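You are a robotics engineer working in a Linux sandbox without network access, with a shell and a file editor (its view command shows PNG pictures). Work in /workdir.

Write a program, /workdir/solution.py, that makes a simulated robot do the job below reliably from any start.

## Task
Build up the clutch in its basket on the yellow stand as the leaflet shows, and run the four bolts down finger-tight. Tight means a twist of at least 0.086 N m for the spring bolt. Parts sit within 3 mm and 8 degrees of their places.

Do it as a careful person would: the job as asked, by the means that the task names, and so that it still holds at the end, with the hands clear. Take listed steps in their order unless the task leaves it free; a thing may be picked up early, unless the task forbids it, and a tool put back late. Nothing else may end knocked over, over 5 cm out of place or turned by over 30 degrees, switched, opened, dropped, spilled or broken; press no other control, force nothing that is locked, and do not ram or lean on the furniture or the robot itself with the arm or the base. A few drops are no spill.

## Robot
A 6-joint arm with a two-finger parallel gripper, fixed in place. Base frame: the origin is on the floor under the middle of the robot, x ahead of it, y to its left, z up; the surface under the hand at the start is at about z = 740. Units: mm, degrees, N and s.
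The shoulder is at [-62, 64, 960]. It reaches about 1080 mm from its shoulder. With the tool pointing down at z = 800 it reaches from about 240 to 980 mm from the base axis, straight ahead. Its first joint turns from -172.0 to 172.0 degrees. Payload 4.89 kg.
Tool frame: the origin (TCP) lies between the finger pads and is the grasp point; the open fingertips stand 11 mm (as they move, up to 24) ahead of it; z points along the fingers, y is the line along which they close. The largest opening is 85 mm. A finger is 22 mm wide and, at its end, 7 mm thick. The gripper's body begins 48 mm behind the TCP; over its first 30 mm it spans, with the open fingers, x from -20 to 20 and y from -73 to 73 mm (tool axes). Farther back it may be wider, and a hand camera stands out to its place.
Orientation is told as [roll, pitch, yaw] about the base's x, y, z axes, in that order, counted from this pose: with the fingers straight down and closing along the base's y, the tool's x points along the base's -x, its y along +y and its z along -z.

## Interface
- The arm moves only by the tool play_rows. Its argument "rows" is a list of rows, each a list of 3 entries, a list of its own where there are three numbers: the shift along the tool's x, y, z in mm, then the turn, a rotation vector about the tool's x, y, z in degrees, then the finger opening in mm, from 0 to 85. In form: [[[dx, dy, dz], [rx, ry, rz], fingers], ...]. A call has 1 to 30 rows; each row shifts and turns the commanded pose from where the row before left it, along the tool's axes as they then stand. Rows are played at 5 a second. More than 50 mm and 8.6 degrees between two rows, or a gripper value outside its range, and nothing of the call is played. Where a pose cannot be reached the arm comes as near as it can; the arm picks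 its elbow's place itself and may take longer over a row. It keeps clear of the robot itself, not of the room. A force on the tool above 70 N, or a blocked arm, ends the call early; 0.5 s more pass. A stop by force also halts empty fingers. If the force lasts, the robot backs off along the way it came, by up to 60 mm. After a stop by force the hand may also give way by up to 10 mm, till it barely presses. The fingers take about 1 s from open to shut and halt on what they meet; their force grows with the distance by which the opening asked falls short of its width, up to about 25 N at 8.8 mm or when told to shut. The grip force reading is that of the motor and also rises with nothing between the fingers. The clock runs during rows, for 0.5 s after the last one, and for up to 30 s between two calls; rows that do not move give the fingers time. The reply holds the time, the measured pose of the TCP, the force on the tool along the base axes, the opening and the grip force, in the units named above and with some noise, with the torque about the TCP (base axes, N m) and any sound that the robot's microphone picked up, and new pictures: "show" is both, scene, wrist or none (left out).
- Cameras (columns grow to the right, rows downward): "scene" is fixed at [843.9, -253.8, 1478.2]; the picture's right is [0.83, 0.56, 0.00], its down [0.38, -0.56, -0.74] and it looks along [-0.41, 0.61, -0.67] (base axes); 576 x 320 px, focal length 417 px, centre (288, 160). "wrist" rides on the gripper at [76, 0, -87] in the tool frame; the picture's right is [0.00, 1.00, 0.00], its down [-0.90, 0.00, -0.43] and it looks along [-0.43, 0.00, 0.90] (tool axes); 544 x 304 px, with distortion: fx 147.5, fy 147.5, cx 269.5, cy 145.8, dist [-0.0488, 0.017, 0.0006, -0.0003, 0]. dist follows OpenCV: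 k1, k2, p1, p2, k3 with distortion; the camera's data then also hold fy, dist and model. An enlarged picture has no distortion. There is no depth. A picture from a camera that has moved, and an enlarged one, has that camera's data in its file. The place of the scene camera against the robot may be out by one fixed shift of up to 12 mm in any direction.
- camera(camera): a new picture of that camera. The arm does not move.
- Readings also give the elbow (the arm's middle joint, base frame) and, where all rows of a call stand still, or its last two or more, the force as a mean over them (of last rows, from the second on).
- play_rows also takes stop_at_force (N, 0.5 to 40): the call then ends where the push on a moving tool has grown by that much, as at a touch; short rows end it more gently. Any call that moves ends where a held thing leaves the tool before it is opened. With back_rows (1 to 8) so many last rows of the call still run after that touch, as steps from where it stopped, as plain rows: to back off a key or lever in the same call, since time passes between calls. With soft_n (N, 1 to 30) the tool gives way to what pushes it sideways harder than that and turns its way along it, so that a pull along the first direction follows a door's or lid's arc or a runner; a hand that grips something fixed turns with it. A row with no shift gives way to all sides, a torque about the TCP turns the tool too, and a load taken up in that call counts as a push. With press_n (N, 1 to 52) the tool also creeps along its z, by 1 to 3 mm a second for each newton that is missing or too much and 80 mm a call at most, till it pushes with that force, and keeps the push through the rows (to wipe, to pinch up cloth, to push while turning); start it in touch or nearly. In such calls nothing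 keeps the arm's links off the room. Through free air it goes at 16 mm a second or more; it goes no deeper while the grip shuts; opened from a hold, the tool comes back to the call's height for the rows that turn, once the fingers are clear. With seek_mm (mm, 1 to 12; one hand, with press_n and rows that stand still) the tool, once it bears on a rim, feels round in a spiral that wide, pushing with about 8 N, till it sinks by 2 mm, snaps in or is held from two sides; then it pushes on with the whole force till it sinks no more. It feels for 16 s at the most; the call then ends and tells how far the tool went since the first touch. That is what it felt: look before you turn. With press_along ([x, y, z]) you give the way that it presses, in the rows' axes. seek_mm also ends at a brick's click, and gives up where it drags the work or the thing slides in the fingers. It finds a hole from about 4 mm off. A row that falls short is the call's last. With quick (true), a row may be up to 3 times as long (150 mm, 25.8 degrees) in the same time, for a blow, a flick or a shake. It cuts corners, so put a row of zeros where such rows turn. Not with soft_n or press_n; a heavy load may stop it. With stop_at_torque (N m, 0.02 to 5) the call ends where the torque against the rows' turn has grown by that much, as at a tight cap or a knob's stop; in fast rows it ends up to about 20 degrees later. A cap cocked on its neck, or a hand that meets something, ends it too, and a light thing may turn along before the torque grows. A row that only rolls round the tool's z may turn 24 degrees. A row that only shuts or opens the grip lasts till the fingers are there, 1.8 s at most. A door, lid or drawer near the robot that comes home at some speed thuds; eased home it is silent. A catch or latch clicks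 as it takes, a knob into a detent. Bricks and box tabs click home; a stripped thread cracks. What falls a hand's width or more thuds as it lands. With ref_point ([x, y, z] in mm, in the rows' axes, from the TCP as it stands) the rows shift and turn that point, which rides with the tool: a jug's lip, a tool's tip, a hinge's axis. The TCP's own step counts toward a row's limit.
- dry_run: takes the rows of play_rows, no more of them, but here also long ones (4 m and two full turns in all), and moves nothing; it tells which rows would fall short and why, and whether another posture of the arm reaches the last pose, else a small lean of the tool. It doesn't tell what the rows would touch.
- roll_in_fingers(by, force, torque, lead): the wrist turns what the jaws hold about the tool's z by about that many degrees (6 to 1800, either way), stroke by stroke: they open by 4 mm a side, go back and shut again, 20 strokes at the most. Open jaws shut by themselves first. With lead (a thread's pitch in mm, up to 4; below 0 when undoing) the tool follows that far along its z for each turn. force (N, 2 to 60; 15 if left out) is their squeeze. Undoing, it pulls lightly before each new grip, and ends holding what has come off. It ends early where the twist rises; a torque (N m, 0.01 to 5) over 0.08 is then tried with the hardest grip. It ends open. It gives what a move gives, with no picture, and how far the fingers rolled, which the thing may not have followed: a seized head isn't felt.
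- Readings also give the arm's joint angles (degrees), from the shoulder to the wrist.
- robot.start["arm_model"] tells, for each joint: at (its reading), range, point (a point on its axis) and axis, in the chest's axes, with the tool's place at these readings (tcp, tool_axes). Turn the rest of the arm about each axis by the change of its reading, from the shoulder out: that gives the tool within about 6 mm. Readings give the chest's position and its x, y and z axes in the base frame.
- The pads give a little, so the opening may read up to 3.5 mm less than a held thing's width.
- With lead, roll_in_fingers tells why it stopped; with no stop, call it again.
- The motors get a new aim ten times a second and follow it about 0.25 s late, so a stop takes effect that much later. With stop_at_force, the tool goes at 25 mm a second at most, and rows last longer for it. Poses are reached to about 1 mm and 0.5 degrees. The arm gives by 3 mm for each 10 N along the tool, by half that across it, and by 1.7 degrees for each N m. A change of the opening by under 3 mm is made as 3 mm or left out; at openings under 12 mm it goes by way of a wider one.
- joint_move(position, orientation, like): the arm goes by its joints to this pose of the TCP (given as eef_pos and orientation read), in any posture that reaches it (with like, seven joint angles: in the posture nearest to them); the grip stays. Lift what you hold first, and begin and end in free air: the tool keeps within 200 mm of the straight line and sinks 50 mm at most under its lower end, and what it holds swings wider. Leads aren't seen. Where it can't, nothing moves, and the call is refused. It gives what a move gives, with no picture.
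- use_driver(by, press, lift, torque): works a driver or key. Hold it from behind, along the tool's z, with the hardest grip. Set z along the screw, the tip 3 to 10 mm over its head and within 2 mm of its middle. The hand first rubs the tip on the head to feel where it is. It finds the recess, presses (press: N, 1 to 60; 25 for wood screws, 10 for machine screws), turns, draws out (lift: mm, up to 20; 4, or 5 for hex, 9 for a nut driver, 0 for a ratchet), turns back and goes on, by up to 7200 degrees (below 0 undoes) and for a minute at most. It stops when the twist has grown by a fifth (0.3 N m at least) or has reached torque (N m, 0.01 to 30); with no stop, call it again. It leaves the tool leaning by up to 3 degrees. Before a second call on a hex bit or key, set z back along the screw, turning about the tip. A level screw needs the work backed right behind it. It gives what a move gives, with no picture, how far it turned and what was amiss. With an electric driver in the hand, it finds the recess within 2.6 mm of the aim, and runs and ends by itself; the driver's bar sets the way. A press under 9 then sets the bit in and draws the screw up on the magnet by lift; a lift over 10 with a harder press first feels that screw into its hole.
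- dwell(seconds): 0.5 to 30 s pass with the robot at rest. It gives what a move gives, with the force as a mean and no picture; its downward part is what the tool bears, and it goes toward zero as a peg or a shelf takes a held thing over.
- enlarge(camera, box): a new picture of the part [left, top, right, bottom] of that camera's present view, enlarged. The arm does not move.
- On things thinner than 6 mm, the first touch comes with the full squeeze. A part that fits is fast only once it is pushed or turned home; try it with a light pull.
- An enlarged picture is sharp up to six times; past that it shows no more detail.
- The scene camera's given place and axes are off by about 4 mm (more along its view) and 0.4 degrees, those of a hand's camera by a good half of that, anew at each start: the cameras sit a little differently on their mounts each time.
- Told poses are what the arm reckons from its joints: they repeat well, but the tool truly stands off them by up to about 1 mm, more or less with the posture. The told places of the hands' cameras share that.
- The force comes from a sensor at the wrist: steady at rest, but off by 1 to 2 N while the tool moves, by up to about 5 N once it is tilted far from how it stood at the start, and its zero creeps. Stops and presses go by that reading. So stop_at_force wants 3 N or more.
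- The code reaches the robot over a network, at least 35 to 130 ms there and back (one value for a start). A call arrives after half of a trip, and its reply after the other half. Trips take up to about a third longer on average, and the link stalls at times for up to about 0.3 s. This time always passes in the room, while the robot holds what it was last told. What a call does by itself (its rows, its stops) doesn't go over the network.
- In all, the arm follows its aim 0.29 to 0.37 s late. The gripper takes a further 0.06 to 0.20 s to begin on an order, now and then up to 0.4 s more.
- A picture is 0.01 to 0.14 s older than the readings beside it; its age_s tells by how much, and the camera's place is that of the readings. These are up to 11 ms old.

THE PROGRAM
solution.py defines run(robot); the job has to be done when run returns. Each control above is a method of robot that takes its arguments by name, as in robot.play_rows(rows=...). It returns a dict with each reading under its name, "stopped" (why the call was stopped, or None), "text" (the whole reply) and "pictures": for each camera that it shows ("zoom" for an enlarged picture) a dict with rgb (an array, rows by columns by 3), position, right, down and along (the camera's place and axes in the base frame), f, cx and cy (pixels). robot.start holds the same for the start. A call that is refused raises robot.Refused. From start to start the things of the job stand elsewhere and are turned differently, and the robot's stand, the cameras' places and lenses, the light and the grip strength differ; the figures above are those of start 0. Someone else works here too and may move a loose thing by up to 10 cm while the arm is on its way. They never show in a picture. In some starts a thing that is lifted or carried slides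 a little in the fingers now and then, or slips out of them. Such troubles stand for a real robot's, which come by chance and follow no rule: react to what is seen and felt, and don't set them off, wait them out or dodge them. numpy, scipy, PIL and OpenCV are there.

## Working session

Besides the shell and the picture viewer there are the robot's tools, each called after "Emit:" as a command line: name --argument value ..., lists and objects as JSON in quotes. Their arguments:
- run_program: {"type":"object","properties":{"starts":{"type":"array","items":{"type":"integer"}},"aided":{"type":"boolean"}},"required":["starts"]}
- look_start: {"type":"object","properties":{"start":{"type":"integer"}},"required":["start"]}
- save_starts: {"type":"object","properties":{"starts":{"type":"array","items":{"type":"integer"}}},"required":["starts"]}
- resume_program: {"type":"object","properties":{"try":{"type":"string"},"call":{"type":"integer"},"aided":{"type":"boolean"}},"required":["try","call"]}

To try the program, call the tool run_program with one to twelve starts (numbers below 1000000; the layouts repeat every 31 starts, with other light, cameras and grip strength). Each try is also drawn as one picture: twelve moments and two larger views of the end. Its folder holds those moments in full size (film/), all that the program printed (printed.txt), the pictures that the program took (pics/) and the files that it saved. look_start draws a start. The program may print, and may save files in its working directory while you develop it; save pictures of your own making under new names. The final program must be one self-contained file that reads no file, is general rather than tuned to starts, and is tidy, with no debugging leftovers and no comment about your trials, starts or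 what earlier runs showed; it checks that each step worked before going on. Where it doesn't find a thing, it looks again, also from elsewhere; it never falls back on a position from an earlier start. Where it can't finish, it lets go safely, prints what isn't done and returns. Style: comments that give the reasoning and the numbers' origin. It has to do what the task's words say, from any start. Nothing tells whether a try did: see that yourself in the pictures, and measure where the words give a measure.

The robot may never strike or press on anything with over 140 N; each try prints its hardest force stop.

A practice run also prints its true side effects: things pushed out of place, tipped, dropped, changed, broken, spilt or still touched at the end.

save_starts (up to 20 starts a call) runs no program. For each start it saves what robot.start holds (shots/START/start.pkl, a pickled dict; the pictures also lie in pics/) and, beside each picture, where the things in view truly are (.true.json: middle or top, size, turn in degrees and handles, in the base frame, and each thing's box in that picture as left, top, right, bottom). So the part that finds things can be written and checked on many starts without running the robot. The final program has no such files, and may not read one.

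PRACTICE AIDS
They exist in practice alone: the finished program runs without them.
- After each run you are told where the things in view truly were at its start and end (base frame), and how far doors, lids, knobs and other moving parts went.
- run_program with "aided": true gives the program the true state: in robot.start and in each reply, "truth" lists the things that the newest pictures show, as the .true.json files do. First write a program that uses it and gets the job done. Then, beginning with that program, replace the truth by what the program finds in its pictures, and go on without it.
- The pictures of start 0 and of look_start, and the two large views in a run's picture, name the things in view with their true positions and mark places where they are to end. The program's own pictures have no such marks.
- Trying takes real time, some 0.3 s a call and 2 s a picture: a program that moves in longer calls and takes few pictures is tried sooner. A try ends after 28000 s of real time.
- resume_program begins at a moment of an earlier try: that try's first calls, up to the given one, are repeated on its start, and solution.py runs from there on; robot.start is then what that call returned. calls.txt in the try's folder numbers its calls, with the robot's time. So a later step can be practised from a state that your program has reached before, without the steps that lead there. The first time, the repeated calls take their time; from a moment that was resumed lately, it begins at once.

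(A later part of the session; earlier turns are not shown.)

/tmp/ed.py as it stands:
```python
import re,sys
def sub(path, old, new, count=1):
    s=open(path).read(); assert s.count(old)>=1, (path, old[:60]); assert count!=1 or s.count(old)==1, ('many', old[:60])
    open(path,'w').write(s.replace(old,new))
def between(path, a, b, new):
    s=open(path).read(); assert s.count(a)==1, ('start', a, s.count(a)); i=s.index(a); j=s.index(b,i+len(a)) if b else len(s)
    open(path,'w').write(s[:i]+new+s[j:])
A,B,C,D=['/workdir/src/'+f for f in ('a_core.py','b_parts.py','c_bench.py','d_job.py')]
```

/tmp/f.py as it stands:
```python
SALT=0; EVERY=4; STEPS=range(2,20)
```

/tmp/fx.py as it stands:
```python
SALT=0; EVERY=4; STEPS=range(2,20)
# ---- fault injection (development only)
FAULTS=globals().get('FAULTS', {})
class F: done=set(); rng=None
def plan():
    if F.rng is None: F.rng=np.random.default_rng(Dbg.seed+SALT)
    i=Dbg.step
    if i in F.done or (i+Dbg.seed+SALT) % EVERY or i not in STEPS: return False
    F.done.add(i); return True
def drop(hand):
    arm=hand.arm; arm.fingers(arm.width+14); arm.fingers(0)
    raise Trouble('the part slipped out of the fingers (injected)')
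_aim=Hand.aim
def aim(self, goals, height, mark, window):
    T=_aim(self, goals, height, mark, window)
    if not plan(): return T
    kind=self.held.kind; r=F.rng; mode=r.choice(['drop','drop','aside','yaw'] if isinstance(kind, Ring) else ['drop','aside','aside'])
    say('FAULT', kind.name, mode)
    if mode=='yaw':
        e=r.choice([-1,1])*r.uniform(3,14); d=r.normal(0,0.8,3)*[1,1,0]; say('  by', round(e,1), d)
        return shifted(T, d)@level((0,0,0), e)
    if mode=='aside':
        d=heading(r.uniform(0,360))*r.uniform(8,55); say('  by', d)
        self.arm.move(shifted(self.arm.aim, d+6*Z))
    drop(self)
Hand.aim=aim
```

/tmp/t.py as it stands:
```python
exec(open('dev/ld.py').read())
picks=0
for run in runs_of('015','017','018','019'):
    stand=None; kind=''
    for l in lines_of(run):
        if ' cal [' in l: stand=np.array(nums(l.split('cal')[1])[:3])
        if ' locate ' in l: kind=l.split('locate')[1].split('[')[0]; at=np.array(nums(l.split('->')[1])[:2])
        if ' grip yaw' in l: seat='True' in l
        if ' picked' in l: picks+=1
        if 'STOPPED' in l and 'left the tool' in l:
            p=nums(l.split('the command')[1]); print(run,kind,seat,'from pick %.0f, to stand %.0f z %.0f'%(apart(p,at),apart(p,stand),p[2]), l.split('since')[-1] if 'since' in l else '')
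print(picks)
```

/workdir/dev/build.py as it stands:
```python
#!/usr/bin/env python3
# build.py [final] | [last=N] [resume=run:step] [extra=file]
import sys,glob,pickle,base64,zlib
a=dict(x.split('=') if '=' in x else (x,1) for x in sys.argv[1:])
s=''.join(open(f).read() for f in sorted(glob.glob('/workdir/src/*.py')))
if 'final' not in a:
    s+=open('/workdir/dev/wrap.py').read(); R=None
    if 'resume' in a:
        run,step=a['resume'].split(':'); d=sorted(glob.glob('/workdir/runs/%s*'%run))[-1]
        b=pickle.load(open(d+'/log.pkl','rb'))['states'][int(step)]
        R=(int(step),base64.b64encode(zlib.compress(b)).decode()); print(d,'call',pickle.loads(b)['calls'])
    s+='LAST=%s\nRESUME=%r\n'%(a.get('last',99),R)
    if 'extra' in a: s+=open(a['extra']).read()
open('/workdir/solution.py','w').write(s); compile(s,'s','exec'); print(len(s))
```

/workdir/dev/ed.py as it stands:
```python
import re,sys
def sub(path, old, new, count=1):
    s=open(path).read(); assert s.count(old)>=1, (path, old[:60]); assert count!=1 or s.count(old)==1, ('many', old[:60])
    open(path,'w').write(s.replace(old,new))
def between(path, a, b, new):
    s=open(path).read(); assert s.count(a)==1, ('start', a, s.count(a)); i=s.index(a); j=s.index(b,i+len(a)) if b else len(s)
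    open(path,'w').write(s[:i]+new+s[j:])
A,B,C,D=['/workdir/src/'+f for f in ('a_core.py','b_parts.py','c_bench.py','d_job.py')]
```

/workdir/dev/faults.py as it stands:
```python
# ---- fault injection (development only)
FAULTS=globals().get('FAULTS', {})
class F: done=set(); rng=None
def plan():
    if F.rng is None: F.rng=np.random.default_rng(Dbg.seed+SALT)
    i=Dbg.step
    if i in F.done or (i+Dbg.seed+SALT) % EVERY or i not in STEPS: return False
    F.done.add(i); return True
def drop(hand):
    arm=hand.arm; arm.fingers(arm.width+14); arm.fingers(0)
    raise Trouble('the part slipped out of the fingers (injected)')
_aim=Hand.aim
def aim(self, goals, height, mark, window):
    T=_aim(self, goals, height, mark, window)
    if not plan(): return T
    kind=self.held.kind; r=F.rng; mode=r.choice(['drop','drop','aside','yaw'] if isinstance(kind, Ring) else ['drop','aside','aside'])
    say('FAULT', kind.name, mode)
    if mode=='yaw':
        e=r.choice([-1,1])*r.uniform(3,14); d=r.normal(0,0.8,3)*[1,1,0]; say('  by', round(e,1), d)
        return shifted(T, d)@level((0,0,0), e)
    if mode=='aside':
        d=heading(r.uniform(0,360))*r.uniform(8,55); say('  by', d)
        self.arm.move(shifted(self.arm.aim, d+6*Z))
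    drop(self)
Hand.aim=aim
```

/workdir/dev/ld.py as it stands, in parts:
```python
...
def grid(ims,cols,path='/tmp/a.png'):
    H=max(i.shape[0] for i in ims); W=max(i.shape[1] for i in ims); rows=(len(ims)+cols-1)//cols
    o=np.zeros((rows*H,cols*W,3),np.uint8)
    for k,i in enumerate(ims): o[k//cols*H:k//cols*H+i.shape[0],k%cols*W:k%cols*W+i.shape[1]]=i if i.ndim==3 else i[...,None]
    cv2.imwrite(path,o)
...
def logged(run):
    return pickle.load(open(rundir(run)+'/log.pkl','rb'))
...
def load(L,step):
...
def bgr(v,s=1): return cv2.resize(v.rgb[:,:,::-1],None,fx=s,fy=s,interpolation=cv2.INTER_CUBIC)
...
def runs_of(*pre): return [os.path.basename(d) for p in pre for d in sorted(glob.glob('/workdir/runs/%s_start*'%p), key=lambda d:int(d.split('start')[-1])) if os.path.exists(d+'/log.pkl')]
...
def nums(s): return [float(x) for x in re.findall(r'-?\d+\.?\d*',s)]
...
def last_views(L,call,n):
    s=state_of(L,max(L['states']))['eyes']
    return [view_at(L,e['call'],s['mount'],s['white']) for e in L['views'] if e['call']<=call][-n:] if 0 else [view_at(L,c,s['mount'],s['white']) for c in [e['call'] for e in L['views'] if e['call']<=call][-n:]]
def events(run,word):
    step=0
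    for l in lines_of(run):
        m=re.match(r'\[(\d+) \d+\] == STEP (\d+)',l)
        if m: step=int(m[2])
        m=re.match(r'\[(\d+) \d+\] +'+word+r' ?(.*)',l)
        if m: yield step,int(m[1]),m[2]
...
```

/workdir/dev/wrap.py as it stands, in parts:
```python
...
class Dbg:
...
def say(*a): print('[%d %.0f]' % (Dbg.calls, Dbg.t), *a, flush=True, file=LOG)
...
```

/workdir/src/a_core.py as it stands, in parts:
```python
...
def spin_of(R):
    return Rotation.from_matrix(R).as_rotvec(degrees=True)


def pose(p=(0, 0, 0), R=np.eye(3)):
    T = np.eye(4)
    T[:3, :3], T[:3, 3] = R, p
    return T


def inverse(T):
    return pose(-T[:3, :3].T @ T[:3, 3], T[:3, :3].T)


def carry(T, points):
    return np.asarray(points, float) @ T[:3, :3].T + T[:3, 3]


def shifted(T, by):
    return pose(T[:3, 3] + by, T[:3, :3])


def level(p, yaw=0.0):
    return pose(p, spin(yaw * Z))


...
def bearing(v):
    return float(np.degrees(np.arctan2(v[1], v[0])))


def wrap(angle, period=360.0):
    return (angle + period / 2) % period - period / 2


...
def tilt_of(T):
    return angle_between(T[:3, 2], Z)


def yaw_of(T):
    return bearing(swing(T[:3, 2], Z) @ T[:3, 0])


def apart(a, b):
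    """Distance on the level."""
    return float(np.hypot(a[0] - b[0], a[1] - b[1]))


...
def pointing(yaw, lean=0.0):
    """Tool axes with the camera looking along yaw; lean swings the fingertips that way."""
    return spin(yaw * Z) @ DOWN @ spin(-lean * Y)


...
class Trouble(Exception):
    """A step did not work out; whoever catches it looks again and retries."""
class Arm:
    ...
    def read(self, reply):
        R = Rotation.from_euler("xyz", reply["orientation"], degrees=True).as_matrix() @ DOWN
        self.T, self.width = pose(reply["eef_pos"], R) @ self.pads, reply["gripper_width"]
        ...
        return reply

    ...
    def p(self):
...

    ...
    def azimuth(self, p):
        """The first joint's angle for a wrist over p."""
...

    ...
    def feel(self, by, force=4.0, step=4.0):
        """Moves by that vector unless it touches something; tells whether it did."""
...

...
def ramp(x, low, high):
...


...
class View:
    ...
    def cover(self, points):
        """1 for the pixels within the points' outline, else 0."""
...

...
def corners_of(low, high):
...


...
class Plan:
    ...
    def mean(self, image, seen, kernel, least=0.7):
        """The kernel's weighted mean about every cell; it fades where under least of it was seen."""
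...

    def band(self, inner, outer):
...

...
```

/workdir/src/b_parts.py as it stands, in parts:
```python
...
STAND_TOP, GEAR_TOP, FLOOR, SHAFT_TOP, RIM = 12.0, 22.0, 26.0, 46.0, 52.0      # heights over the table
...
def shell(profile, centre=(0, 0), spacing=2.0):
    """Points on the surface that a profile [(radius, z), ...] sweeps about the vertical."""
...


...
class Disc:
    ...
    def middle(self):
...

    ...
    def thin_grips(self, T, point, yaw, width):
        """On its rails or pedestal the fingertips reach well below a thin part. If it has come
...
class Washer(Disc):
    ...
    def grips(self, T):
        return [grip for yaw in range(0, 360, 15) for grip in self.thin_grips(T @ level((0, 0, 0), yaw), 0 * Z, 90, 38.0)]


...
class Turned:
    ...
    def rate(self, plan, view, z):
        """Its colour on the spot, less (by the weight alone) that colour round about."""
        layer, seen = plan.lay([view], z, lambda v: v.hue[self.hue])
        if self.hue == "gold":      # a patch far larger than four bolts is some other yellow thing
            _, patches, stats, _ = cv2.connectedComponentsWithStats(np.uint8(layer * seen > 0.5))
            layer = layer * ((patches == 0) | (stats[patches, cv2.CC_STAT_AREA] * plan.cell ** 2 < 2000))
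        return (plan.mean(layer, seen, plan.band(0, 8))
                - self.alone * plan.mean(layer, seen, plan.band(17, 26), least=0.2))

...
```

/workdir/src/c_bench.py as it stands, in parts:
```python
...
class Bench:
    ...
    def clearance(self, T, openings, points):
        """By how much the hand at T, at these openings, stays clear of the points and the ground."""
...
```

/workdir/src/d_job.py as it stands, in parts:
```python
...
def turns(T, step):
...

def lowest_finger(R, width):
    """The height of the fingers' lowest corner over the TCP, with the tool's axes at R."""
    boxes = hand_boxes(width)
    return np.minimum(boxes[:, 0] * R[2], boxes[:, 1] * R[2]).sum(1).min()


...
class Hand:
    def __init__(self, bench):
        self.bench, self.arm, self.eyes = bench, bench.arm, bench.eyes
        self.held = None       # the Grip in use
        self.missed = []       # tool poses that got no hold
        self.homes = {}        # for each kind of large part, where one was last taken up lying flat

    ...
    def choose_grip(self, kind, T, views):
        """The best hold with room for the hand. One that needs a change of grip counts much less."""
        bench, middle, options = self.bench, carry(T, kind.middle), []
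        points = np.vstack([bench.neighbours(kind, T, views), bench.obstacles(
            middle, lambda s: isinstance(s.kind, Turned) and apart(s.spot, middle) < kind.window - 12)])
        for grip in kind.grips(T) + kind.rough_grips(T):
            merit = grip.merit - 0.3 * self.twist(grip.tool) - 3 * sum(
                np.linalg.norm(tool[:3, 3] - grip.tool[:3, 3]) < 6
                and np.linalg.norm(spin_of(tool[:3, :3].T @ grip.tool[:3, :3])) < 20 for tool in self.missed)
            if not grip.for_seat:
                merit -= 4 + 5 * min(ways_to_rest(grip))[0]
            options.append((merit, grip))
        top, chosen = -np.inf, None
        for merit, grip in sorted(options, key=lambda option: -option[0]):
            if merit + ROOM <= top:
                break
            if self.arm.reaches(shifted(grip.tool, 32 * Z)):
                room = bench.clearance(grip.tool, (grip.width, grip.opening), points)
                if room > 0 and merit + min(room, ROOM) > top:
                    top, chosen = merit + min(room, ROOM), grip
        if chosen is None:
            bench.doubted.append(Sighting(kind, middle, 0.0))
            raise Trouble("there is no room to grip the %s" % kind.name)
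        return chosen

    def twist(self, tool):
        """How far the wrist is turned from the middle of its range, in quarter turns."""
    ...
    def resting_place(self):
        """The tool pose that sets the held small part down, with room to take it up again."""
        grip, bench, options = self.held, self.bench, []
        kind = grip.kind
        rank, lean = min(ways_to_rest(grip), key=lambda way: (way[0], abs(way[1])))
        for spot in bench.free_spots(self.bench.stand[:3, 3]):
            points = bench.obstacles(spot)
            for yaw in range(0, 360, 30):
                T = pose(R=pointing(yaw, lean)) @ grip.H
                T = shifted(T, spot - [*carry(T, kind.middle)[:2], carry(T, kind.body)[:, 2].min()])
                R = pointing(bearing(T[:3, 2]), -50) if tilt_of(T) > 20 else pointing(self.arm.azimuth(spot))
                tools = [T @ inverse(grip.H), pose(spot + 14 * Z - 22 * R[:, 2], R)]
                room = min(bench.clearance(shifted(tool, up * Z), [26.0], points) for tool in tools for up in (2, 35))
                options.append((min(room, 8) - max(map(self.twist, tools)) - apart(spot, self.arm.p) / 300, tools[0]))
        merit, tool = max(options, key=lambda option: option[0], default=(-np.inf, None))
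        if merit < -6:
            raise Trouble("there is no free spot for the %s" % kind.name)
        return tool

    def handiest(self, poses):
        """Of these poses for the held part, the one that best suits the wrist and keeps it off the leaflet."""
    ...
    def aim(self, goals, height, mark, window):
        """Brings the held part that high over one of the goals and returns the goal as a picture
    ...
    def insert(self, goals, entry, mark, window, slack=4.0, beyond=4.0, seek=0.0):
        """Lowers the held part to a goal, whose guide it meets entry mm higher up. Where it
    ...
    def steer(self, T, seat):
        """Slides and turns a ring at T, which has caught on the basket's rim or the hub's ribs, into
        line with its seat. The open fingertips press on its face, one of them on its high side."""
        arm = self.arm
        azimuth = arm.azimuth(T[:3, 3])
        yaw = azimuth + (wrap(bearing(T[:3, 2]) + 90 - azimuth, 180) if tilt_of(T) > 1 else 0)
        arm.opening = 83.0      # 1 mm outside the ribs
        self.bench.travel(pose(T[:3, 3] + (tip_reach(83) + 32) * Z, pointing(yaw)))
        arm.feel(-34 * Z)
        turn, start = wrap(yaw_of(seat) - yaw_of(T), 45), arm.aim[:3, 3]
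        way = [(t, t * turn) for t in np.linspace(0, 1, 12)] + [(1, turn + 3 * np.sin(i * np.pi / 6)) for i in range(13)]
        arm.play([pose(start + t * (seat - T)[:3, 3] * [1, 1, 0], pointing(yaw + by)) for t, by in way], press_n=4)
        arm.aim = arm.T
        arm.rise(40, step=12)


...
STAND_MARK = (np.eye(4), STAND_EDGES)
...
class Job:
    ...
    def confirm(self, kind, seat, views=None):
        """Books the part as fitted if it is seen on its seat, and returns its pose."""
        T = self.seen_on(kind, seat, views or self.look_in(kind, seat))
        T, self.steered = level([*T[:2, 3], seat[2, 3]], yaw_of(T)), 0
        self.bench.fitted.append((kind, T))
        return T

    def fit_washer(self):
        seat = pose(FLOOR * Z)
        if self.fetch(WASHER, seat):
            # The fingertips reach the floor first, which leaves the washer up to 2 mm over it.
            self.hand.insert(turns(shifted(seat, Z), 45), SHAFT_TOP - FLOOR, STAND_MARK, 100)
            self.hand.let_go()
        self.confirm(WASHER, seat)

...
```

```bash
cd /workdir; export OMP_NUM_THREADS=1; sed -i "s/p=nums(l.split('the command')\[1\])/p=nums(re.findall(r'\\\\[[^][]*,[^][]*,[^][]*\\\\]',l)[0])/" /tmp/t.py; python3 /tmp/t.py; cat > /tmp/u.py <<'E'
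exec(open('dev/ld.py').read())
for run in runs_of('015','017','018','019'):
    print(run[4:], [l.split('went')[1].split('[')[0] for s,c,l in events(run,'feel') if s==2 and nums(l)[1]>25], [nums(l)[:2] for s,c,l in events(run,'in hand moved') if s==2], end=' | ')
E
python3 /tmp/u.py
```

```text
start0 [' 26.0 of 30.0 '] [[0.55, 0.87]] | start1 [' 24.6 of 30.0 '] [[-1.08, -0.26]] | start2 [' 25.7 of 30.0 '] [[-0.21, -0.92]] | start3 [' 26.4 of 30.0 '] [[0.44, -0.8]] | start4 [' 26.5 of 30.9 '] [[1.48, 0.99]] | start5 [' 25.0 of 30.7 '] [[1.16, -1.14]] | start6 [' 25.8 of 31.4 '] [[1.94, 1.23]] | start7 [' 27.0 of 31.8 '] [[0.98, -0.28]] | start8 [' 26.5 of 31.6 '] [[0.56, -0.85]] | start9 [' 26.4 of 31.4 '] [[0.84, 0.75]] | start10 [' 25.7 of 31.7 '] [[0.43, 0.32]] | start11 [' 27.2 of 32.4 '] [[2.04, 0.95]] | start12 [' 25.5 of 31.2 '] [[-0.41, -1.03]] | start13 [' 25.7 of 31.2 '] [[1.98, 1.18]] | start14 [' 26.5 of 31.9 '] [[1.72, 1.36]] | start15 [' 27.9 of 32.6 '] [[1.6, 1.1]] | start10 [' 27.4 of 32.4 '] [[0.87, -0.86]] | start13 [' 20.2 of 32.6 ', ' 26.3 of 32.1 '] [[2.86, 0.58], [-0.73, 0.1]] | start3 [' 26.5 of 31.4 '] [[0.92, -0.2]] | start7 [' 25.2 of 31.5 '] [[1.02, -0.22]] | start16 [' 26.0 of 31.3 '] [[0.81, -0.31]] | start17 [] [[2.46, -0.09]] | start18 [' 26.8 of 32.3 '] [[-0.13, -0.16]] | start19 [' 17.4 of 31.8 ', ' 14.3 of 33.0 ', ' 28.4 of 32.5 '] [[2.86, -0.24], [0.03, 0.09], [2.36, -0.16]] | Traceback (most recent call last):
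  File "/tmp/t.py", line 11, in <module>
    p=nums(re.findall(r'\[[^][]*,[^][]*,[^][]*\]',l)[0]); print(run,kind,seat,'from pick %.0f, to stand %.0f z %.0f'%(apart(p,at),apart(p,stand),p[2]), l.split('since')[-1] if 'since' in l else '')
           ~~~~~~~~~~~~~~~~~~~~~~~~~~~~~~~~~~~~~~~~~^^^
IndexError: list index out of range
```

```bash
cd /workdir; export OMP_NUM_THREADS=1; grep -h "STOPPED.*left the" runs/01[57]*/printed.txt | head -3 | cut -c1-200; python3 - <<'E'
s=open('/tmp/t.py').read()
s=s.replace("p=nums(re.findall(r'\\[[^][]*,[^][]*,[^][]*\\]',l)[0]);","p=re.findall(r'\\[[^][]*,[^][]*,[^][]*\\]',l); p=nums(p[0]) if p else [np.nan]*3;")
open('/tmp/t.py','w').write(s)
E
python3 /tmp/t.py
```

```text
[138 285] STOPPED stopped in row 22: the held thing left the tool; the commanded pose is now the measured one
[590 1712] STOPPED stopped in row 8: the held thing left the tool; the commande [728.0, 278.9, 880.3] of 30 since pick 3.5
[530 1463] STOPPED stopped in row 8: the held thing left the tool; the commande [607.5, 391.6, 879.3] of 25 since pick 2.1
015_start3  friction plate  True from pick nan, to stand nan z nan 
017_start6  bolt  True from pick 36, to stand 180 z 881  pick 1.6
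017_start6  bolt  False from pick 32, to stand 207 z 801  pick 36.1
017_start8  friction plate  True from pick 51, to stand 417 z 803  pick 45.3
017_start11  bolt  False from pick 42, to stand 365 z 880  pick 3.5
017_start14  bolt  True from pick 28, to stand 189 z 879  pick 2.1
017_start15  friction plate  True from pick 63, to stand 415 z 879  pick 2.0
018_start10  spring  True from pick 185, to stand 53 z 871  pick 3.1
019_start3  bolt  True from pick 35, to stand 191 z 799  pick 36.7
019_start19  friction plate  True from pick 50, to stand 273 z 802  pick 86.1
019_start19  steel plate  True from pick 163, to stand 212 z 820  pick 2.4
501
```

```bash
cd /workdir; export OMP_NUM_THREADS=1; cat > /tmp/e5.py <<'E'
exec(open('/workdir/dev/ed.py').read())
# steer at a fixed height
sub(D,'''        arm.feel(-34 * Z)
        turn, start = wrap(yaw_of(seat) - yaw_of(T), 45), arm.aim[:3, 3]
''','''        arm.feel(-34 * Z)
        # 1.5 mm deeper is a push of 5 N. The hand stays at that height, so as not to follow the ring in.
        turn, start = wrap(yaw_of(seat) - yaw_of(T), 45), arm.p - 1.5 * Z
''')
sub(D,'''for t, by in way], press_n=4)
        arm.aim = arm.T
''','''for t, by in way],
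                 stop_at_force=20)
''')
# duster
sub(B,'''        if self.hue == "gold":      # a patch far larger than four bolts is some other yellow thing
            _, patches, stats, _ = cv2.connectedComponentsWithStats(np.uint8(layer * seen > 0.5))
            layer = layer * ((patches == 0) | (stats[patches, cv2.CC_STAT_AREA] * plan.cell ** 2 < 2000))
        return (plan.mean(layer, seen, plan.band(0, 8))
''','''        small = 1.0
        if self.hue == "gold":      # a patch far larger than four bolts is some other yellow thing
            _, patches, stats, _ = cv2.connectedComponentsWithStats(np.uint8(layer * seen > 0.3))
            small = stats[patches, cv2.CC_STAT_AREA] * plan.cell ** 2 < 2000
        return (plan.mean(layer * small, seen, plan.band(0, 8))
''')
# washer
sub(D,'''            # The fingertips reach the floor first, which leaves the washer up to 2 mm over it.
            self.hand.insert(turns(shifted(seat, Z), 45), SHAFT_TOP - FLOOR, STAND_MARK, 100)
''','''            # The fingertips reach the floor first, which leaves the washer up to 2 mm over it.
            # If it catches on the shaft's shoulder, it finds its own way down once it is free.
            self.hand.insert(turns(shifted(seat, Z), 45), SHAFT_TOP - FLOOR, STAND_MARK, 100, slack=17)
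''')
sub(B,'''        return [grip for yaw in range(0, 360, 15) for grip in self.thin_grips(T @ level((0, 0, 0), yaw), 0 * Z, 90, 38.0)]
''','''        """Across its rim. Between the basket's wall and the shaft that takes a narrow opening, off the middle."""
        grips = []
        for yaw in range(0, 360, 15):
            grips += self.thin_grips(T @ level((0, 0, 0), yaw), 0 * Z, 90, 38.0)
            for aside in (-7, 7):
                for grip in self.thin_grips(T @ level((0, 0, 0), yaw), aside * Y, 90, 38.0):
                    grip.opening, grip.merit = 43.0, grip.merit - 9
                    grips.append(grip)
        return grips
''')
# resting place
between(D,'''                R = pointing(bearing(T[:3, 2]), -50)''','''        merit, tool = max(options''','''                tool = T @ inverse(grip.H)
                # It is taken up again by its top, and may have rolled some way by then.
                R = pointing(bearing(T[:3, 2]), -55) if tilt_of(T) > 20 else pointing(self.arm.azimuth(spot))
                again = pose(spot + 12 * Z - 30 * R[:, 2], R)
                ways = [again @ pose(-20 * Z), shifted(again, 35 * Z), again, shifted(tool, 35 * Z), shifted(tool, 2 * Z)]
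                room = min(bench.clearance(way, [26.0], points) for way in ways)
                options.append((min(room, 8) - max(self.twist(tool), self.twist(again)) - apart(spot, self.arm.p) / 300
                                - 4 * alike(tool, self.rested, 40), tool))
''')
sub(D,'''            raise Trouble("there is no free spot for the %s" % kind.name)
        return tool
''','''            raise Trouble("there is no free spot for the %s" % kind.name)
        self.rested.append(tool)
        return tool
''')
sub(D,'''        if merit < -6:''','''        if merit < -20:''')
sub(D,'''            merit = grip.merit - 0.3 * self.twist(grip.tool) - 3 * sum(
                np.linalg.norm(tool[:3, 3] - grip.tool[:3, 3]) < 6
                and np.linalg.norm(spin_of(tool[:3, :3].T @ grip.tool[:3, :3])) < 20 for tool in self.missed)
''','''            merit = grip.merit - 0.3 * self.twist(grip.tool) - 3 * alike(grip.tool, self.missed, 6)
''')
sub(D,'''def lowest_finger(''','''def alike(T, poses, distance):
    """How many of the poses lie within that distance and 35 degrees of T."""
    return sum(np.linalg.norm((T - other)[:3, 3]) < distance
               and np.linalg.norm(spin_of(T[:3, :3].T @ other[:3, :3])) < 35 for other in poses)


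def lowest_finger(''')
sub(D,'''        self.homes = {} ''','''        self.rested = []       # tool poses at which the part in turn has been set down
        self.homes = {} ''')
sub(D,'''        T, self.steered = level([*T[:2, 3], seat[2, 3]], yaw_of(T)), 0
''','''        T, self.steered, self.hand.rested = level([*T[:2, 3], seat[2, 3]], yaw_of(T)), 0, []
''')
E
python3 /tmp/e5.py; cat > /tmp/t.py <<'E'
exec(open('dev/ld.py').read())
L=logged('019_start18'); job=load(L,17); b=job.bench
ims=[]
for v in last_views(L,506,3)+last_views(L,600,3):
    scale=v.scale(b.stand[:3,3])
    top=v.cover(carry(b.stand,corners_of([-73,-73,12],[73,73,12])))
    for P in [shell([(71,12),(71,22),(60,RIM)],spacing=6)]+[shell([(7.5,12),(7.5,16)],c) for c in product((-64,64),(-64,64))]:
        top*=1-v.cover(carry(b.stand,P))
    logs=np.log(v.smooth+10); g=np.sqrt(sum((cv2.Sobel(logs,cv2.CV_32F,*o,scale=1/8)**2).sum(2) for o in ((1,0),(0,1))))
    busy=ramp(g,0.02,0.04)*top*(v.hue['gold']>0.1)
    side=2*int(3*scale)+1
    m=cv2.morphologyEx(busy,cv2.MORPH_CLOSE,cv2.getStructuringElement(cv2.MORPH_ELLIPSE,(side,side)))
    ims+=[bgr(v),np.uint8(np.dstack([top*90,np.clip(g*4000,0,255),m*255]))]
grid(ims,4)
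E
python3 /tmp/t.py
```

```text
(no output)
```

View /tmp/a.png

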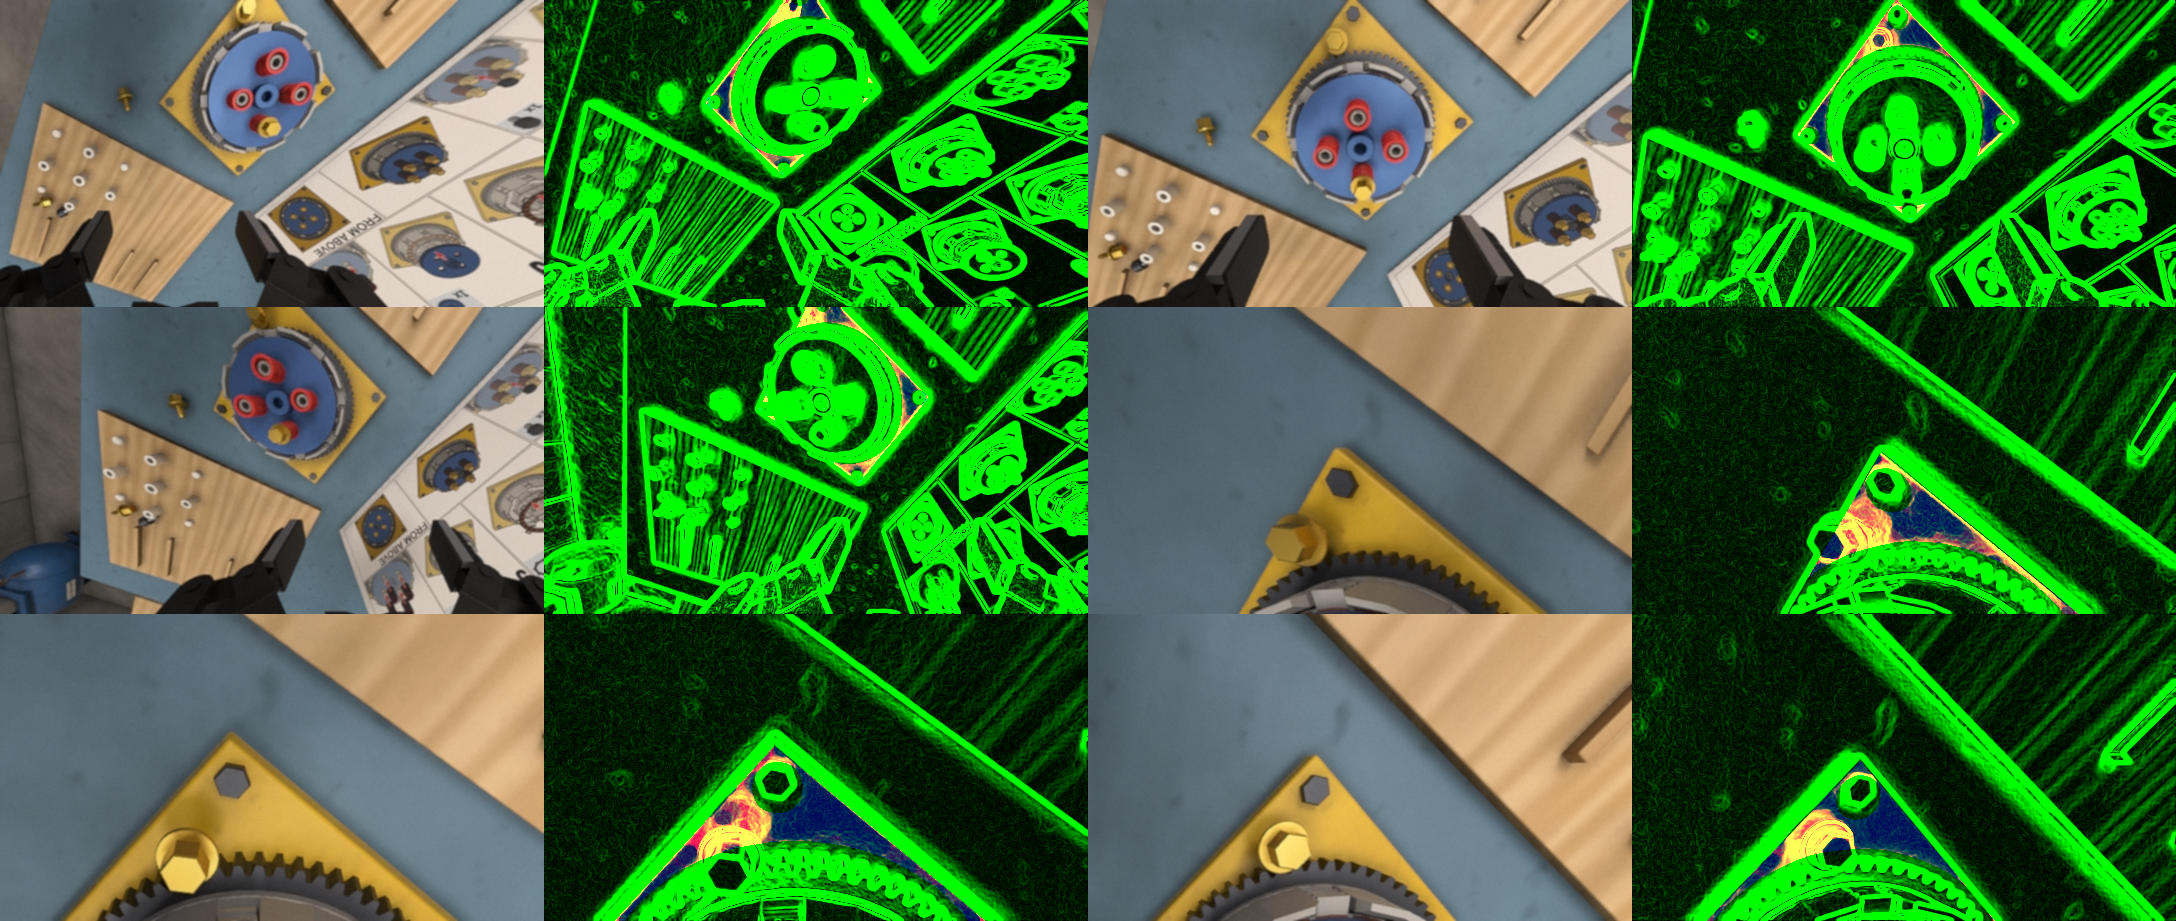

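```bash
cd /workdir; cat >> dev/faults.py <<'E'
_attempt=Job.attempt
def attempt(self, step):
    t=_attempt(self, step)
    if t and Dbg.step > 10:
        say('GAVE UP', t); print('GAVE UP', Dbg.step, t); _attempt(self, self.hand.recover); self.bench.astray=self.bolt_in_post=False
        return None
    return t
Job.attempt=attempt
_print=print
def print(*a, **k):
    if not str(a[0]).startswith('Trying'): _print(*a, **k)
E
sed -i "s/r.uniform(8,55)/r.uniform(6,60)/; s/\['drop','aside','aside'\]/['aside']/" dev/faults.py
echo "SALT=1; EVERY=1; STEPS=(5,7,9,11,12,13,14,15,16,17,18,19); TRIES=5" > /tmp/f.py; cat /tmp/f.py dev/faults.py > /tmp/fx.py; python3 dev/build.py extra=/tmp/fx.py
```

```text
108690
```

Emit:
run_program --starts '[7,11,1,4]' --aided true

```text
start 7: the program ran to its end; ended at 2893 s after 1297 calls; force stops 0; side effects: none; picture: runs/020_start7/film.png
truly, at the start (base frame, mm): clutch basket middle [363.0, 444.0, 766.0], turned -96.0 degrees; thrust washer middle [106.0, 426.0, 758.0], turned -4.0 degrees; clutch hub middle [177.0, 297.0, 772.0], turned -155.0 degrees; friction plate middle [27.0, 355.0, 758.0], turned -4.0 degrees; steel plate middle [707.0, 365.0, 758.0], turned 0.0 degrees; friction plate middle [36.0, 505.0, 758.0], turned -4.0 degrees; steel plate middle [707.0, 515.0, 758.0], turned 0.0 degrees; friction plate middle [186.0, 496.0, 758.0], turned -4.0 degrees; pressure plate middle [587.0, 500.0, 760.0], turned 86.0 degrees; lifter pin middle [781.0, 385.0, 760.0], turned -166.0 degrees; clutch spring middle [794.0, 724.0, 752.0], turned -112.0 degrees; clutch spring middle [463.0, 481.0, 748.0], turned 100.0 degrees; clutch spring middle [522.0, 280.0, 752.0], turned 154.0 degrees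; clutch spring middle [616.0, 331.0, 761.0], turned 81.0 degrees; spring bolt middle [604.0, 378.0, 759.0], turned -148.0 degrees; spring bolt middle [808.0, 364.0, 750.0], turned -2.0 degrees
truly, at the end (base frame, mm): clutch basket middle [363.0, 444.0, 766.0], turned -96.0 degrees; friction plate middle [363.0, 444.0, 783.0], turned -6.0 degrees; pressure plate middle [363.0, 444.0, 796.0], turned 173.0 degrees; lifter pin middle [381.0, 444.0, 804.0], turned -25.0 degrees; clutch spring middle [379.0, 422.0, 805.0], turned 68.0 degrees; clutch spring middle [347.0, 465.0, 805.0], turned 18.0 degrees; spring bolt middle [343.0, 428.0, 816.0], turned 163.0 degrees; spring bolt middle [384.0, 459.0, 816.0], turned 70.0 degrees; spring bolt middle [353.0, 442.0, 816.0], turned 78.0 degrees; duster middle [-157.0, 609.0, 759.0], its own corners [[-215.0, 534.0, 769.0], [-162.0, 587.0, 741.0], [-99.0, 567.0, 741.0], [-230.0, 681.0, 741.0]], 28% lying open; parts board middle [105.0, 426.0, 750.0], turned -3.0 degrees
GAVE UP 17 no bolt is where one was seen
GAVE UP 18 no bolt is in sight
GAVE UP 19 no lifter pin is where one was seen

start 11: the program ran to its end; ended at 454 s after 126 calls; force stops 1, the hardest at 70 N; side effects: none; picture: runs/020_start11/film.png
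truly, at the start (base frame, mm): clutch basket middle [415.0, 464.0, 766.0], turned 6.0 degrees; thrust washer middle [150.0, 437.0, 758.0], turned 2.0 degrees; clutch hub middle [233.0, 311.0, 772.0], turned 25.0 degrees; friction plate middle [78.0, 359.0, 758.0], turned 2.0 degrees; steel plate middle [760.0, 375.0, 758.0], turned 1.0 degrees; friction plate middle [72.0, 509.0, 758.0], turned 2.0 degrees; steel plate middle [758.0, 525.0, 758.0], turned 1.0 degrees; friction plate middle [222.0, 515.0, 758.0], turned 2.0 degrees; pressure plate middle [622.0, 516.0, 760.0], turned 89.0 degrees; lifter pin middle [839.0, 420.0, 751.0], turned 26.0 degrees; clutch spring middle [734.0, 277.0, 748.0], turned -154.0 degrees; clutch spring middle [442.0, 612.0, 752.0], turned -13.0 degrees; clutch spring middle [512.0, 514.0, 748.0], turned -176.0 degrees; clutch spring middle [611.0, 283.0, 752.0], turned -60.0 degrees; spring bolt middle [633.0, 365.0, 759.0], turned -29.0 degrees; spring bolt middle [686.0, 366.0, 759.0], turned -63.0 degrees
truly, at the end (base frame, mm): clutch basket middle [415.0, 464.0, 766.0], turned 6.0 degrees; thrust washer middle [253.0, 451.0, 750.0], turned -7.0 degrees; clutch hub middle [233.0, 311.0, 772.0], turned 25.0 degrees; friction plate middle [78.0, 359.0, 758.0], turned 2.0 degrees; steel plate middle [760.0, 375.0, 758.0], turned 1.0 degrees; friction plate middle [72.0, 509.0, 758.0], turned 2.0 degrees; steel plate middle [758.0, 525.0, 758.0], turned 1.0 degrees; friction plate middle [222.0, 515.0, 758.0], turned 2.0 degrees; pressure plate middle [622.0, 516.0, 760.0], turned 89.0 degrees; lifter pin middle [839.0, 420.0, 751.0], turned 26.0 degrees; clutch spring middle [734.0, 277.0, 748.0], turned -154.0 degrees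; clutch spring middle [442.0, 612.0, 752.0], turned -13.0 degrees; clutch spring middle [512.0, 514.0, 748.0], turned -176.0 degrees; clutch spring middle [611.0, 283.0, 752.0], turned -60.0 degrees; spring bolt middle [633.0, 365.0, 759.0], turned -29.0 degrees; spring bolt middle [686.0, 366.0, 759.0], turned -63.0 degrees
Stopped, as the fingers did not close on the thrust washer. Not done: fit the thrust washer, fit the hub, fit a friction plate, fit a steel plate, fit a friction plate, fit a steel plate, fit a friction plate, fit the pressure plate, find the small parts, fit a spring, fit a spring, fit a spring, fit a spring, fit a bolt and run it down, fit a bolt and run it down, fit a bolt and run it down, fit a bolt and run it down, fit the lifter pin.

start 1: the program ran to its end; ended at 3414 s after 1393 calls; force stops 0; side effects: none; picture: runs/020_start1/film.png
truly, at the start (base frame, mm): clutch basket middle [414.0, 518.0, 766.0], turned -9.0 degrees; thrust washer middle [143.0, 426.0, 758.0], turned 2.0 degrees; clutch hub middle [220.0, 353.0, 772.0], turned 2.0 degrees; friction plate middle [70.0, 349.0, 758.0], turned 2.0 degrees; steel plate middle [757.0, 365.0, 758.0], turned 0.0 degrees; friction plate middle [65.0, 498.0, 758.0], turned 2.0 degrees; steel plate middle [757.0, 515.0, 758.0], turned 0.0 degrees; friction plate middle [215.0, 503.0, 758.0], turned 2.0 degrees; pressure plate middle [607.0, 515.0, 760.0], turned 0.0 degrees; lifter pin middle [601.0, 281.0, 751.0], turned 7.0 degrees; clutch spring middle [854.0, 428.0, 748.0], turned 94.0 degrees; clutch spring middle [443.0, 319.0, 752.0], turned 24.0 degrees; clutch spring middle [400.0, 329.0, 752.0], turned 94.0 degrees; clutch spring middle [597.0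, 400.0, 761.0], turned 36.0 degrees; spring bolt middle [678.0, 482.0, 759.0], turned 134.0 degrees; spring bolt middle [629.0, 352.0, 759.0], turned -35.0 degrees
truly, at the end (base frame, mm): clutch basket middle [414.0, 518.0, 766.0], turned -9.0 degrees; clutch hub middle [414.0, 518.0, 791.0], turned -11.0 degrees; friction plate middle [414.0, 518.0, 778.0], turned -9.0 degrees; friction plate middle [414.0, 518.0, 783.0], turned -9.0 degrees; friction plate middle [414.0, 518.0, 773.0], turned -9.0 degrees; pressure plate middle [414.0, 518.0, 796.0], turned 79.0 degrees; clutch spring middle [436.0, 533.0, 805.0], turned -100.0 degrees; clutch spring middle [432.0, 513.0, 810.0], turned 176.0 degrees; spring bolt middle [435.0, 533.0, 816.0], turned -112.0 degrees; parts board middle [682.0, 440.0, 752.0], turned 0.0 degrees
GAVE UP 14 no spring is where one was seen
GAVE UP 19 no lifter pin is where one was seen

start 4: the program ran to its end; ended at 2899 s after 1279 calls; force stops 0; side effects: none; picture: runs/020_start4/film.png
truly, at the start (base frame, mm): clutch basket middle [588.0, 292.0, 766.0], turned -51.0 degrees; thrust washer middle [316.0, 419.0, 758.0], turned -43.0 degrees; clutch hub middle [286.0, 269.0, 772.0], turned -178.0 degrees; friction plate middle [210.0, 415.0, 758.0], turned -43.0 degrees; steel plate middle [723.0, -65.0, 758.0], turned -45.0 degrees; friction plate middle [312.0, 525.0, 758.0], turned -43.0 degrees; steel plate middle [829.0, 41.0, 758.0], turned -45.0 degrees; friction plate middle [422.0, 424.0, 758.0], turned -43.0 degrees; pressure plate middle [723.0, 147.0, 760.0], turned -45.0 degrees; lifter pin middle [605.0, -42.0, 760.0], turned 109.0 degrees; clutch spring middle [937.0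, 53.0, 752.0], turned -149.0 degrees; clutch spring middle [471.0, 214.0, 752.0], turned 9.0 degrees; clutch spring middle [620.0, 149.0, 761.0], turned -142.0 degrees; clutch spring middle [619.0, -108.0, 748.0], turned -40.0 degrees; spring bolt middle [633.0, -21.0, 759.0], turned -107.0 degrees; spring bolt middle [700.0, 62.0, 759.0], turned 12.0 degrees
truly, at the end (base frame, mm): clutch basket middle [588.0, 292.0, 766.0], turned -51.0 degrees; clutch hub middle [588.0, 292.0, 791.0], turned 130.0 degrees; friction plate middle [588.0, 292.0, 783.0], turned -50.0 degrees; friction plate middle [588.0, 292.0, 778.0], turned -50.0 degrees; friction plate middle [588.0, 292.0, 773.0], turned -50.0 degrees; pressure plate middle [589.0, 292.0, 796.0], turned -50.0 degrees; lifter pin middle [582.0, 291.0, 818.0], turned 162.0 degrees; clutch spring middle [614.0, 291.0, 805.0], turned -5.0 degrees; clutch spring middle [585.0, 266.0, 805.0], turned 167.0 degrees; clutch spring middle [619.0, -108.0, 748.0], turned -40.0 degrees; spring bolt middle [562.0, 295.0, 816.0], turned -131.0 degrees; spring bolt middle [614.0, 290.0, 816.0], turned -8.0 degrees; spring bolt middle [577.0, 339.0, 802.0], turned 24.0 degrees; parts board middle [723.0, 41.0, 752.0], turned -45.0 degrees; leaflet middle [740.0, 477.0, 873.0], turned -41.0 degrees
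GAVE UP 12 no spring is where one was seen
GAVE UP 17 no bolt is where one was seen
GAVE UP 18 the part slipped out of the fingers (injected)
GAVE UP 19 no lifter pin is where one was seen
```

```bash
cd /workdir; wc -l src/*.py; ls runs | tail -8; cat dev/fl.sh; dev/fl.sh 020_start11 2 | head -80
```

```text
  558 src/a_core.py
  432 src/b_parts.py
  457 src/c_bench.py
  460 src/d_job.py
 1907 total
019_start18
019_start19
019_start3
019_start7
020_start1
020_start11
020_start4
020_start7
#!/bin/bash
# fl.sh run [from to]: the lines of faulty steps
python3 - "$@" <<'P'
import sys,re
L=open('/workdir/runs/%s/log.txt'%sys.argv[1]).read().split('\n'); steps=[[]]
for l in L:
    if '== STEP' in l: steps.append([])
    steps[-1].append(l)
want=[int(a) for a in sys.argv[2:]]
for s in steps[1:]:
    n=int(re.search(r'STEP (\d+)',s[0])[1])
    if (n in want) if want else any('TROUBLE' in l or 'STOP' in l or 'FAULT' in l for l in s):
        for l in s:
            if any(w in l for w in ('aim off','in hand',' picked','inserted','ROLL','feel','SEEK')) and not want: continue
            l=re.sub(r'np.float\d*|array','',l); l=re.sub(r' +',' ',l); l=re.sub(r'^\[(\d+) \d+\]',r'\1',l)
            if 'injected' in l: continue
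            if 'TROUBLE' in l and 'seen in its' not in l and 'moved' not in l: l=l.split('|')[0]
            l=re.sub(r'(\d\d\d)\.\d?',r'\1',l); l=re.sub(r' merit.*','',l); l=re.sub(r' mid \[.*?\]','',l); l=re.sub(r' z\[.*?\]','',l)
            print(l[:170])
P
31 == STEP 2 fit the thrust washer cpu 20
37 locate thrust washer [150 438] -> [148 438 757] y0.0 t0.4 0.83 TRUE [150, 437, 758] y2.0 t0
37 grip yaw 60 lean -0 w38.0 seat True
43 picked w37.2
44 STOPPED stopped in row 10: the held thing left the tool; the command [300, 453, 824] of 19 since pick 2.7
44 TROUBLE the part slipped out of the fingers 
53 widelocate thrust washer [414 466] -> [515 513 743] y-0.0 t25.6 0.52 TRUE [251, 450, 750] y-6.0 t0
53 searched clutch thrust washer (([516, 514, 746]), (0.52)) TRUE [251, 450, 750] y-6.0 t0
59 locate thrust washer [516 514] -> [515 514 743] y-0.2 t8.8 0.29 TRUE [251, 450, 750] y-6.0 t0
59 TROUBLE no thrust washer is where one was seen 
67 widelocate thrust washer [414 466] -> [514 514 748] y0.2 t39.7 0.51 TRUE [251, 450, 750] y-6.0 t0
67 searched clutch thrust washer (([514, 515, 750]), (0.51)) TRUE [251, 450, 750] y-6.0 t0
73 locate thrust washer [514 515] -> [514 516 745] y-1.2 t26.9 0.31 TRUE [251, 450, 750] y-6.0 t0
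73 TROUBLE no thrust washer is where one was seen 
81 widelocate thrust washer [414 466] -> [516 513 743] y-0.2 t26.0 0.52 TRUE [251, 450, 750] y-6.0 t0
81 searched clutch thrust washer (([516, 514, 745]), (0.52)) TRUE [251, 450, 750] y-6.0 t0
87 locate thrust washer [516 514] -> [515 515 742 ] y-0.2 t7.5 0.29 TRUE [251, 450, 750] y-6.0 t0
87 TROUBLE no thrust washer is where one was seen 
95 widelocate thrust washer [414 466] -> [514 512 746] y0.0 t30.2 0.50 TRUE [251, 450, 750] y-6.0 t0
95 searched clutch thrust washer None TRUE [251, 450, 750] y-6.0 t0
107 survey thru(247,449 0.95) hub(230,313 0.93) fric(76,361 0.85) fric(70,513 0.79) fric(222,517 0.63) stee(761,376 1.00) stee(757,528 0.81) pres(621,516 1.08) spri(731,2
113 locate thrust washer [247 449] -> [250 451 749] y0.0 t0.9 0.76 TRUE [251, 450, 750] y-6.0 t0
113 grip yaw -255 lean -0 w38.0 seat True
119 STOPPED stopped in row 1: the force on the tool passed its limit at [253, 445, 774] of 1 since pick 341
119 STOPS 1, the hardest at 70 N stopped in row 1: the force on the tool passed its limit at 70 N (the readings are from after the stop); the commanded pose is now the me
119 TROUBLE the fingers did not close on the thrust washer 
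120 STOPPED stopped in row 2: the held thing left the tool; the commande [253, 444, 775] of 3 since pick 342
120 TROUBLE the part slipped out of the fingers 
126 END
```

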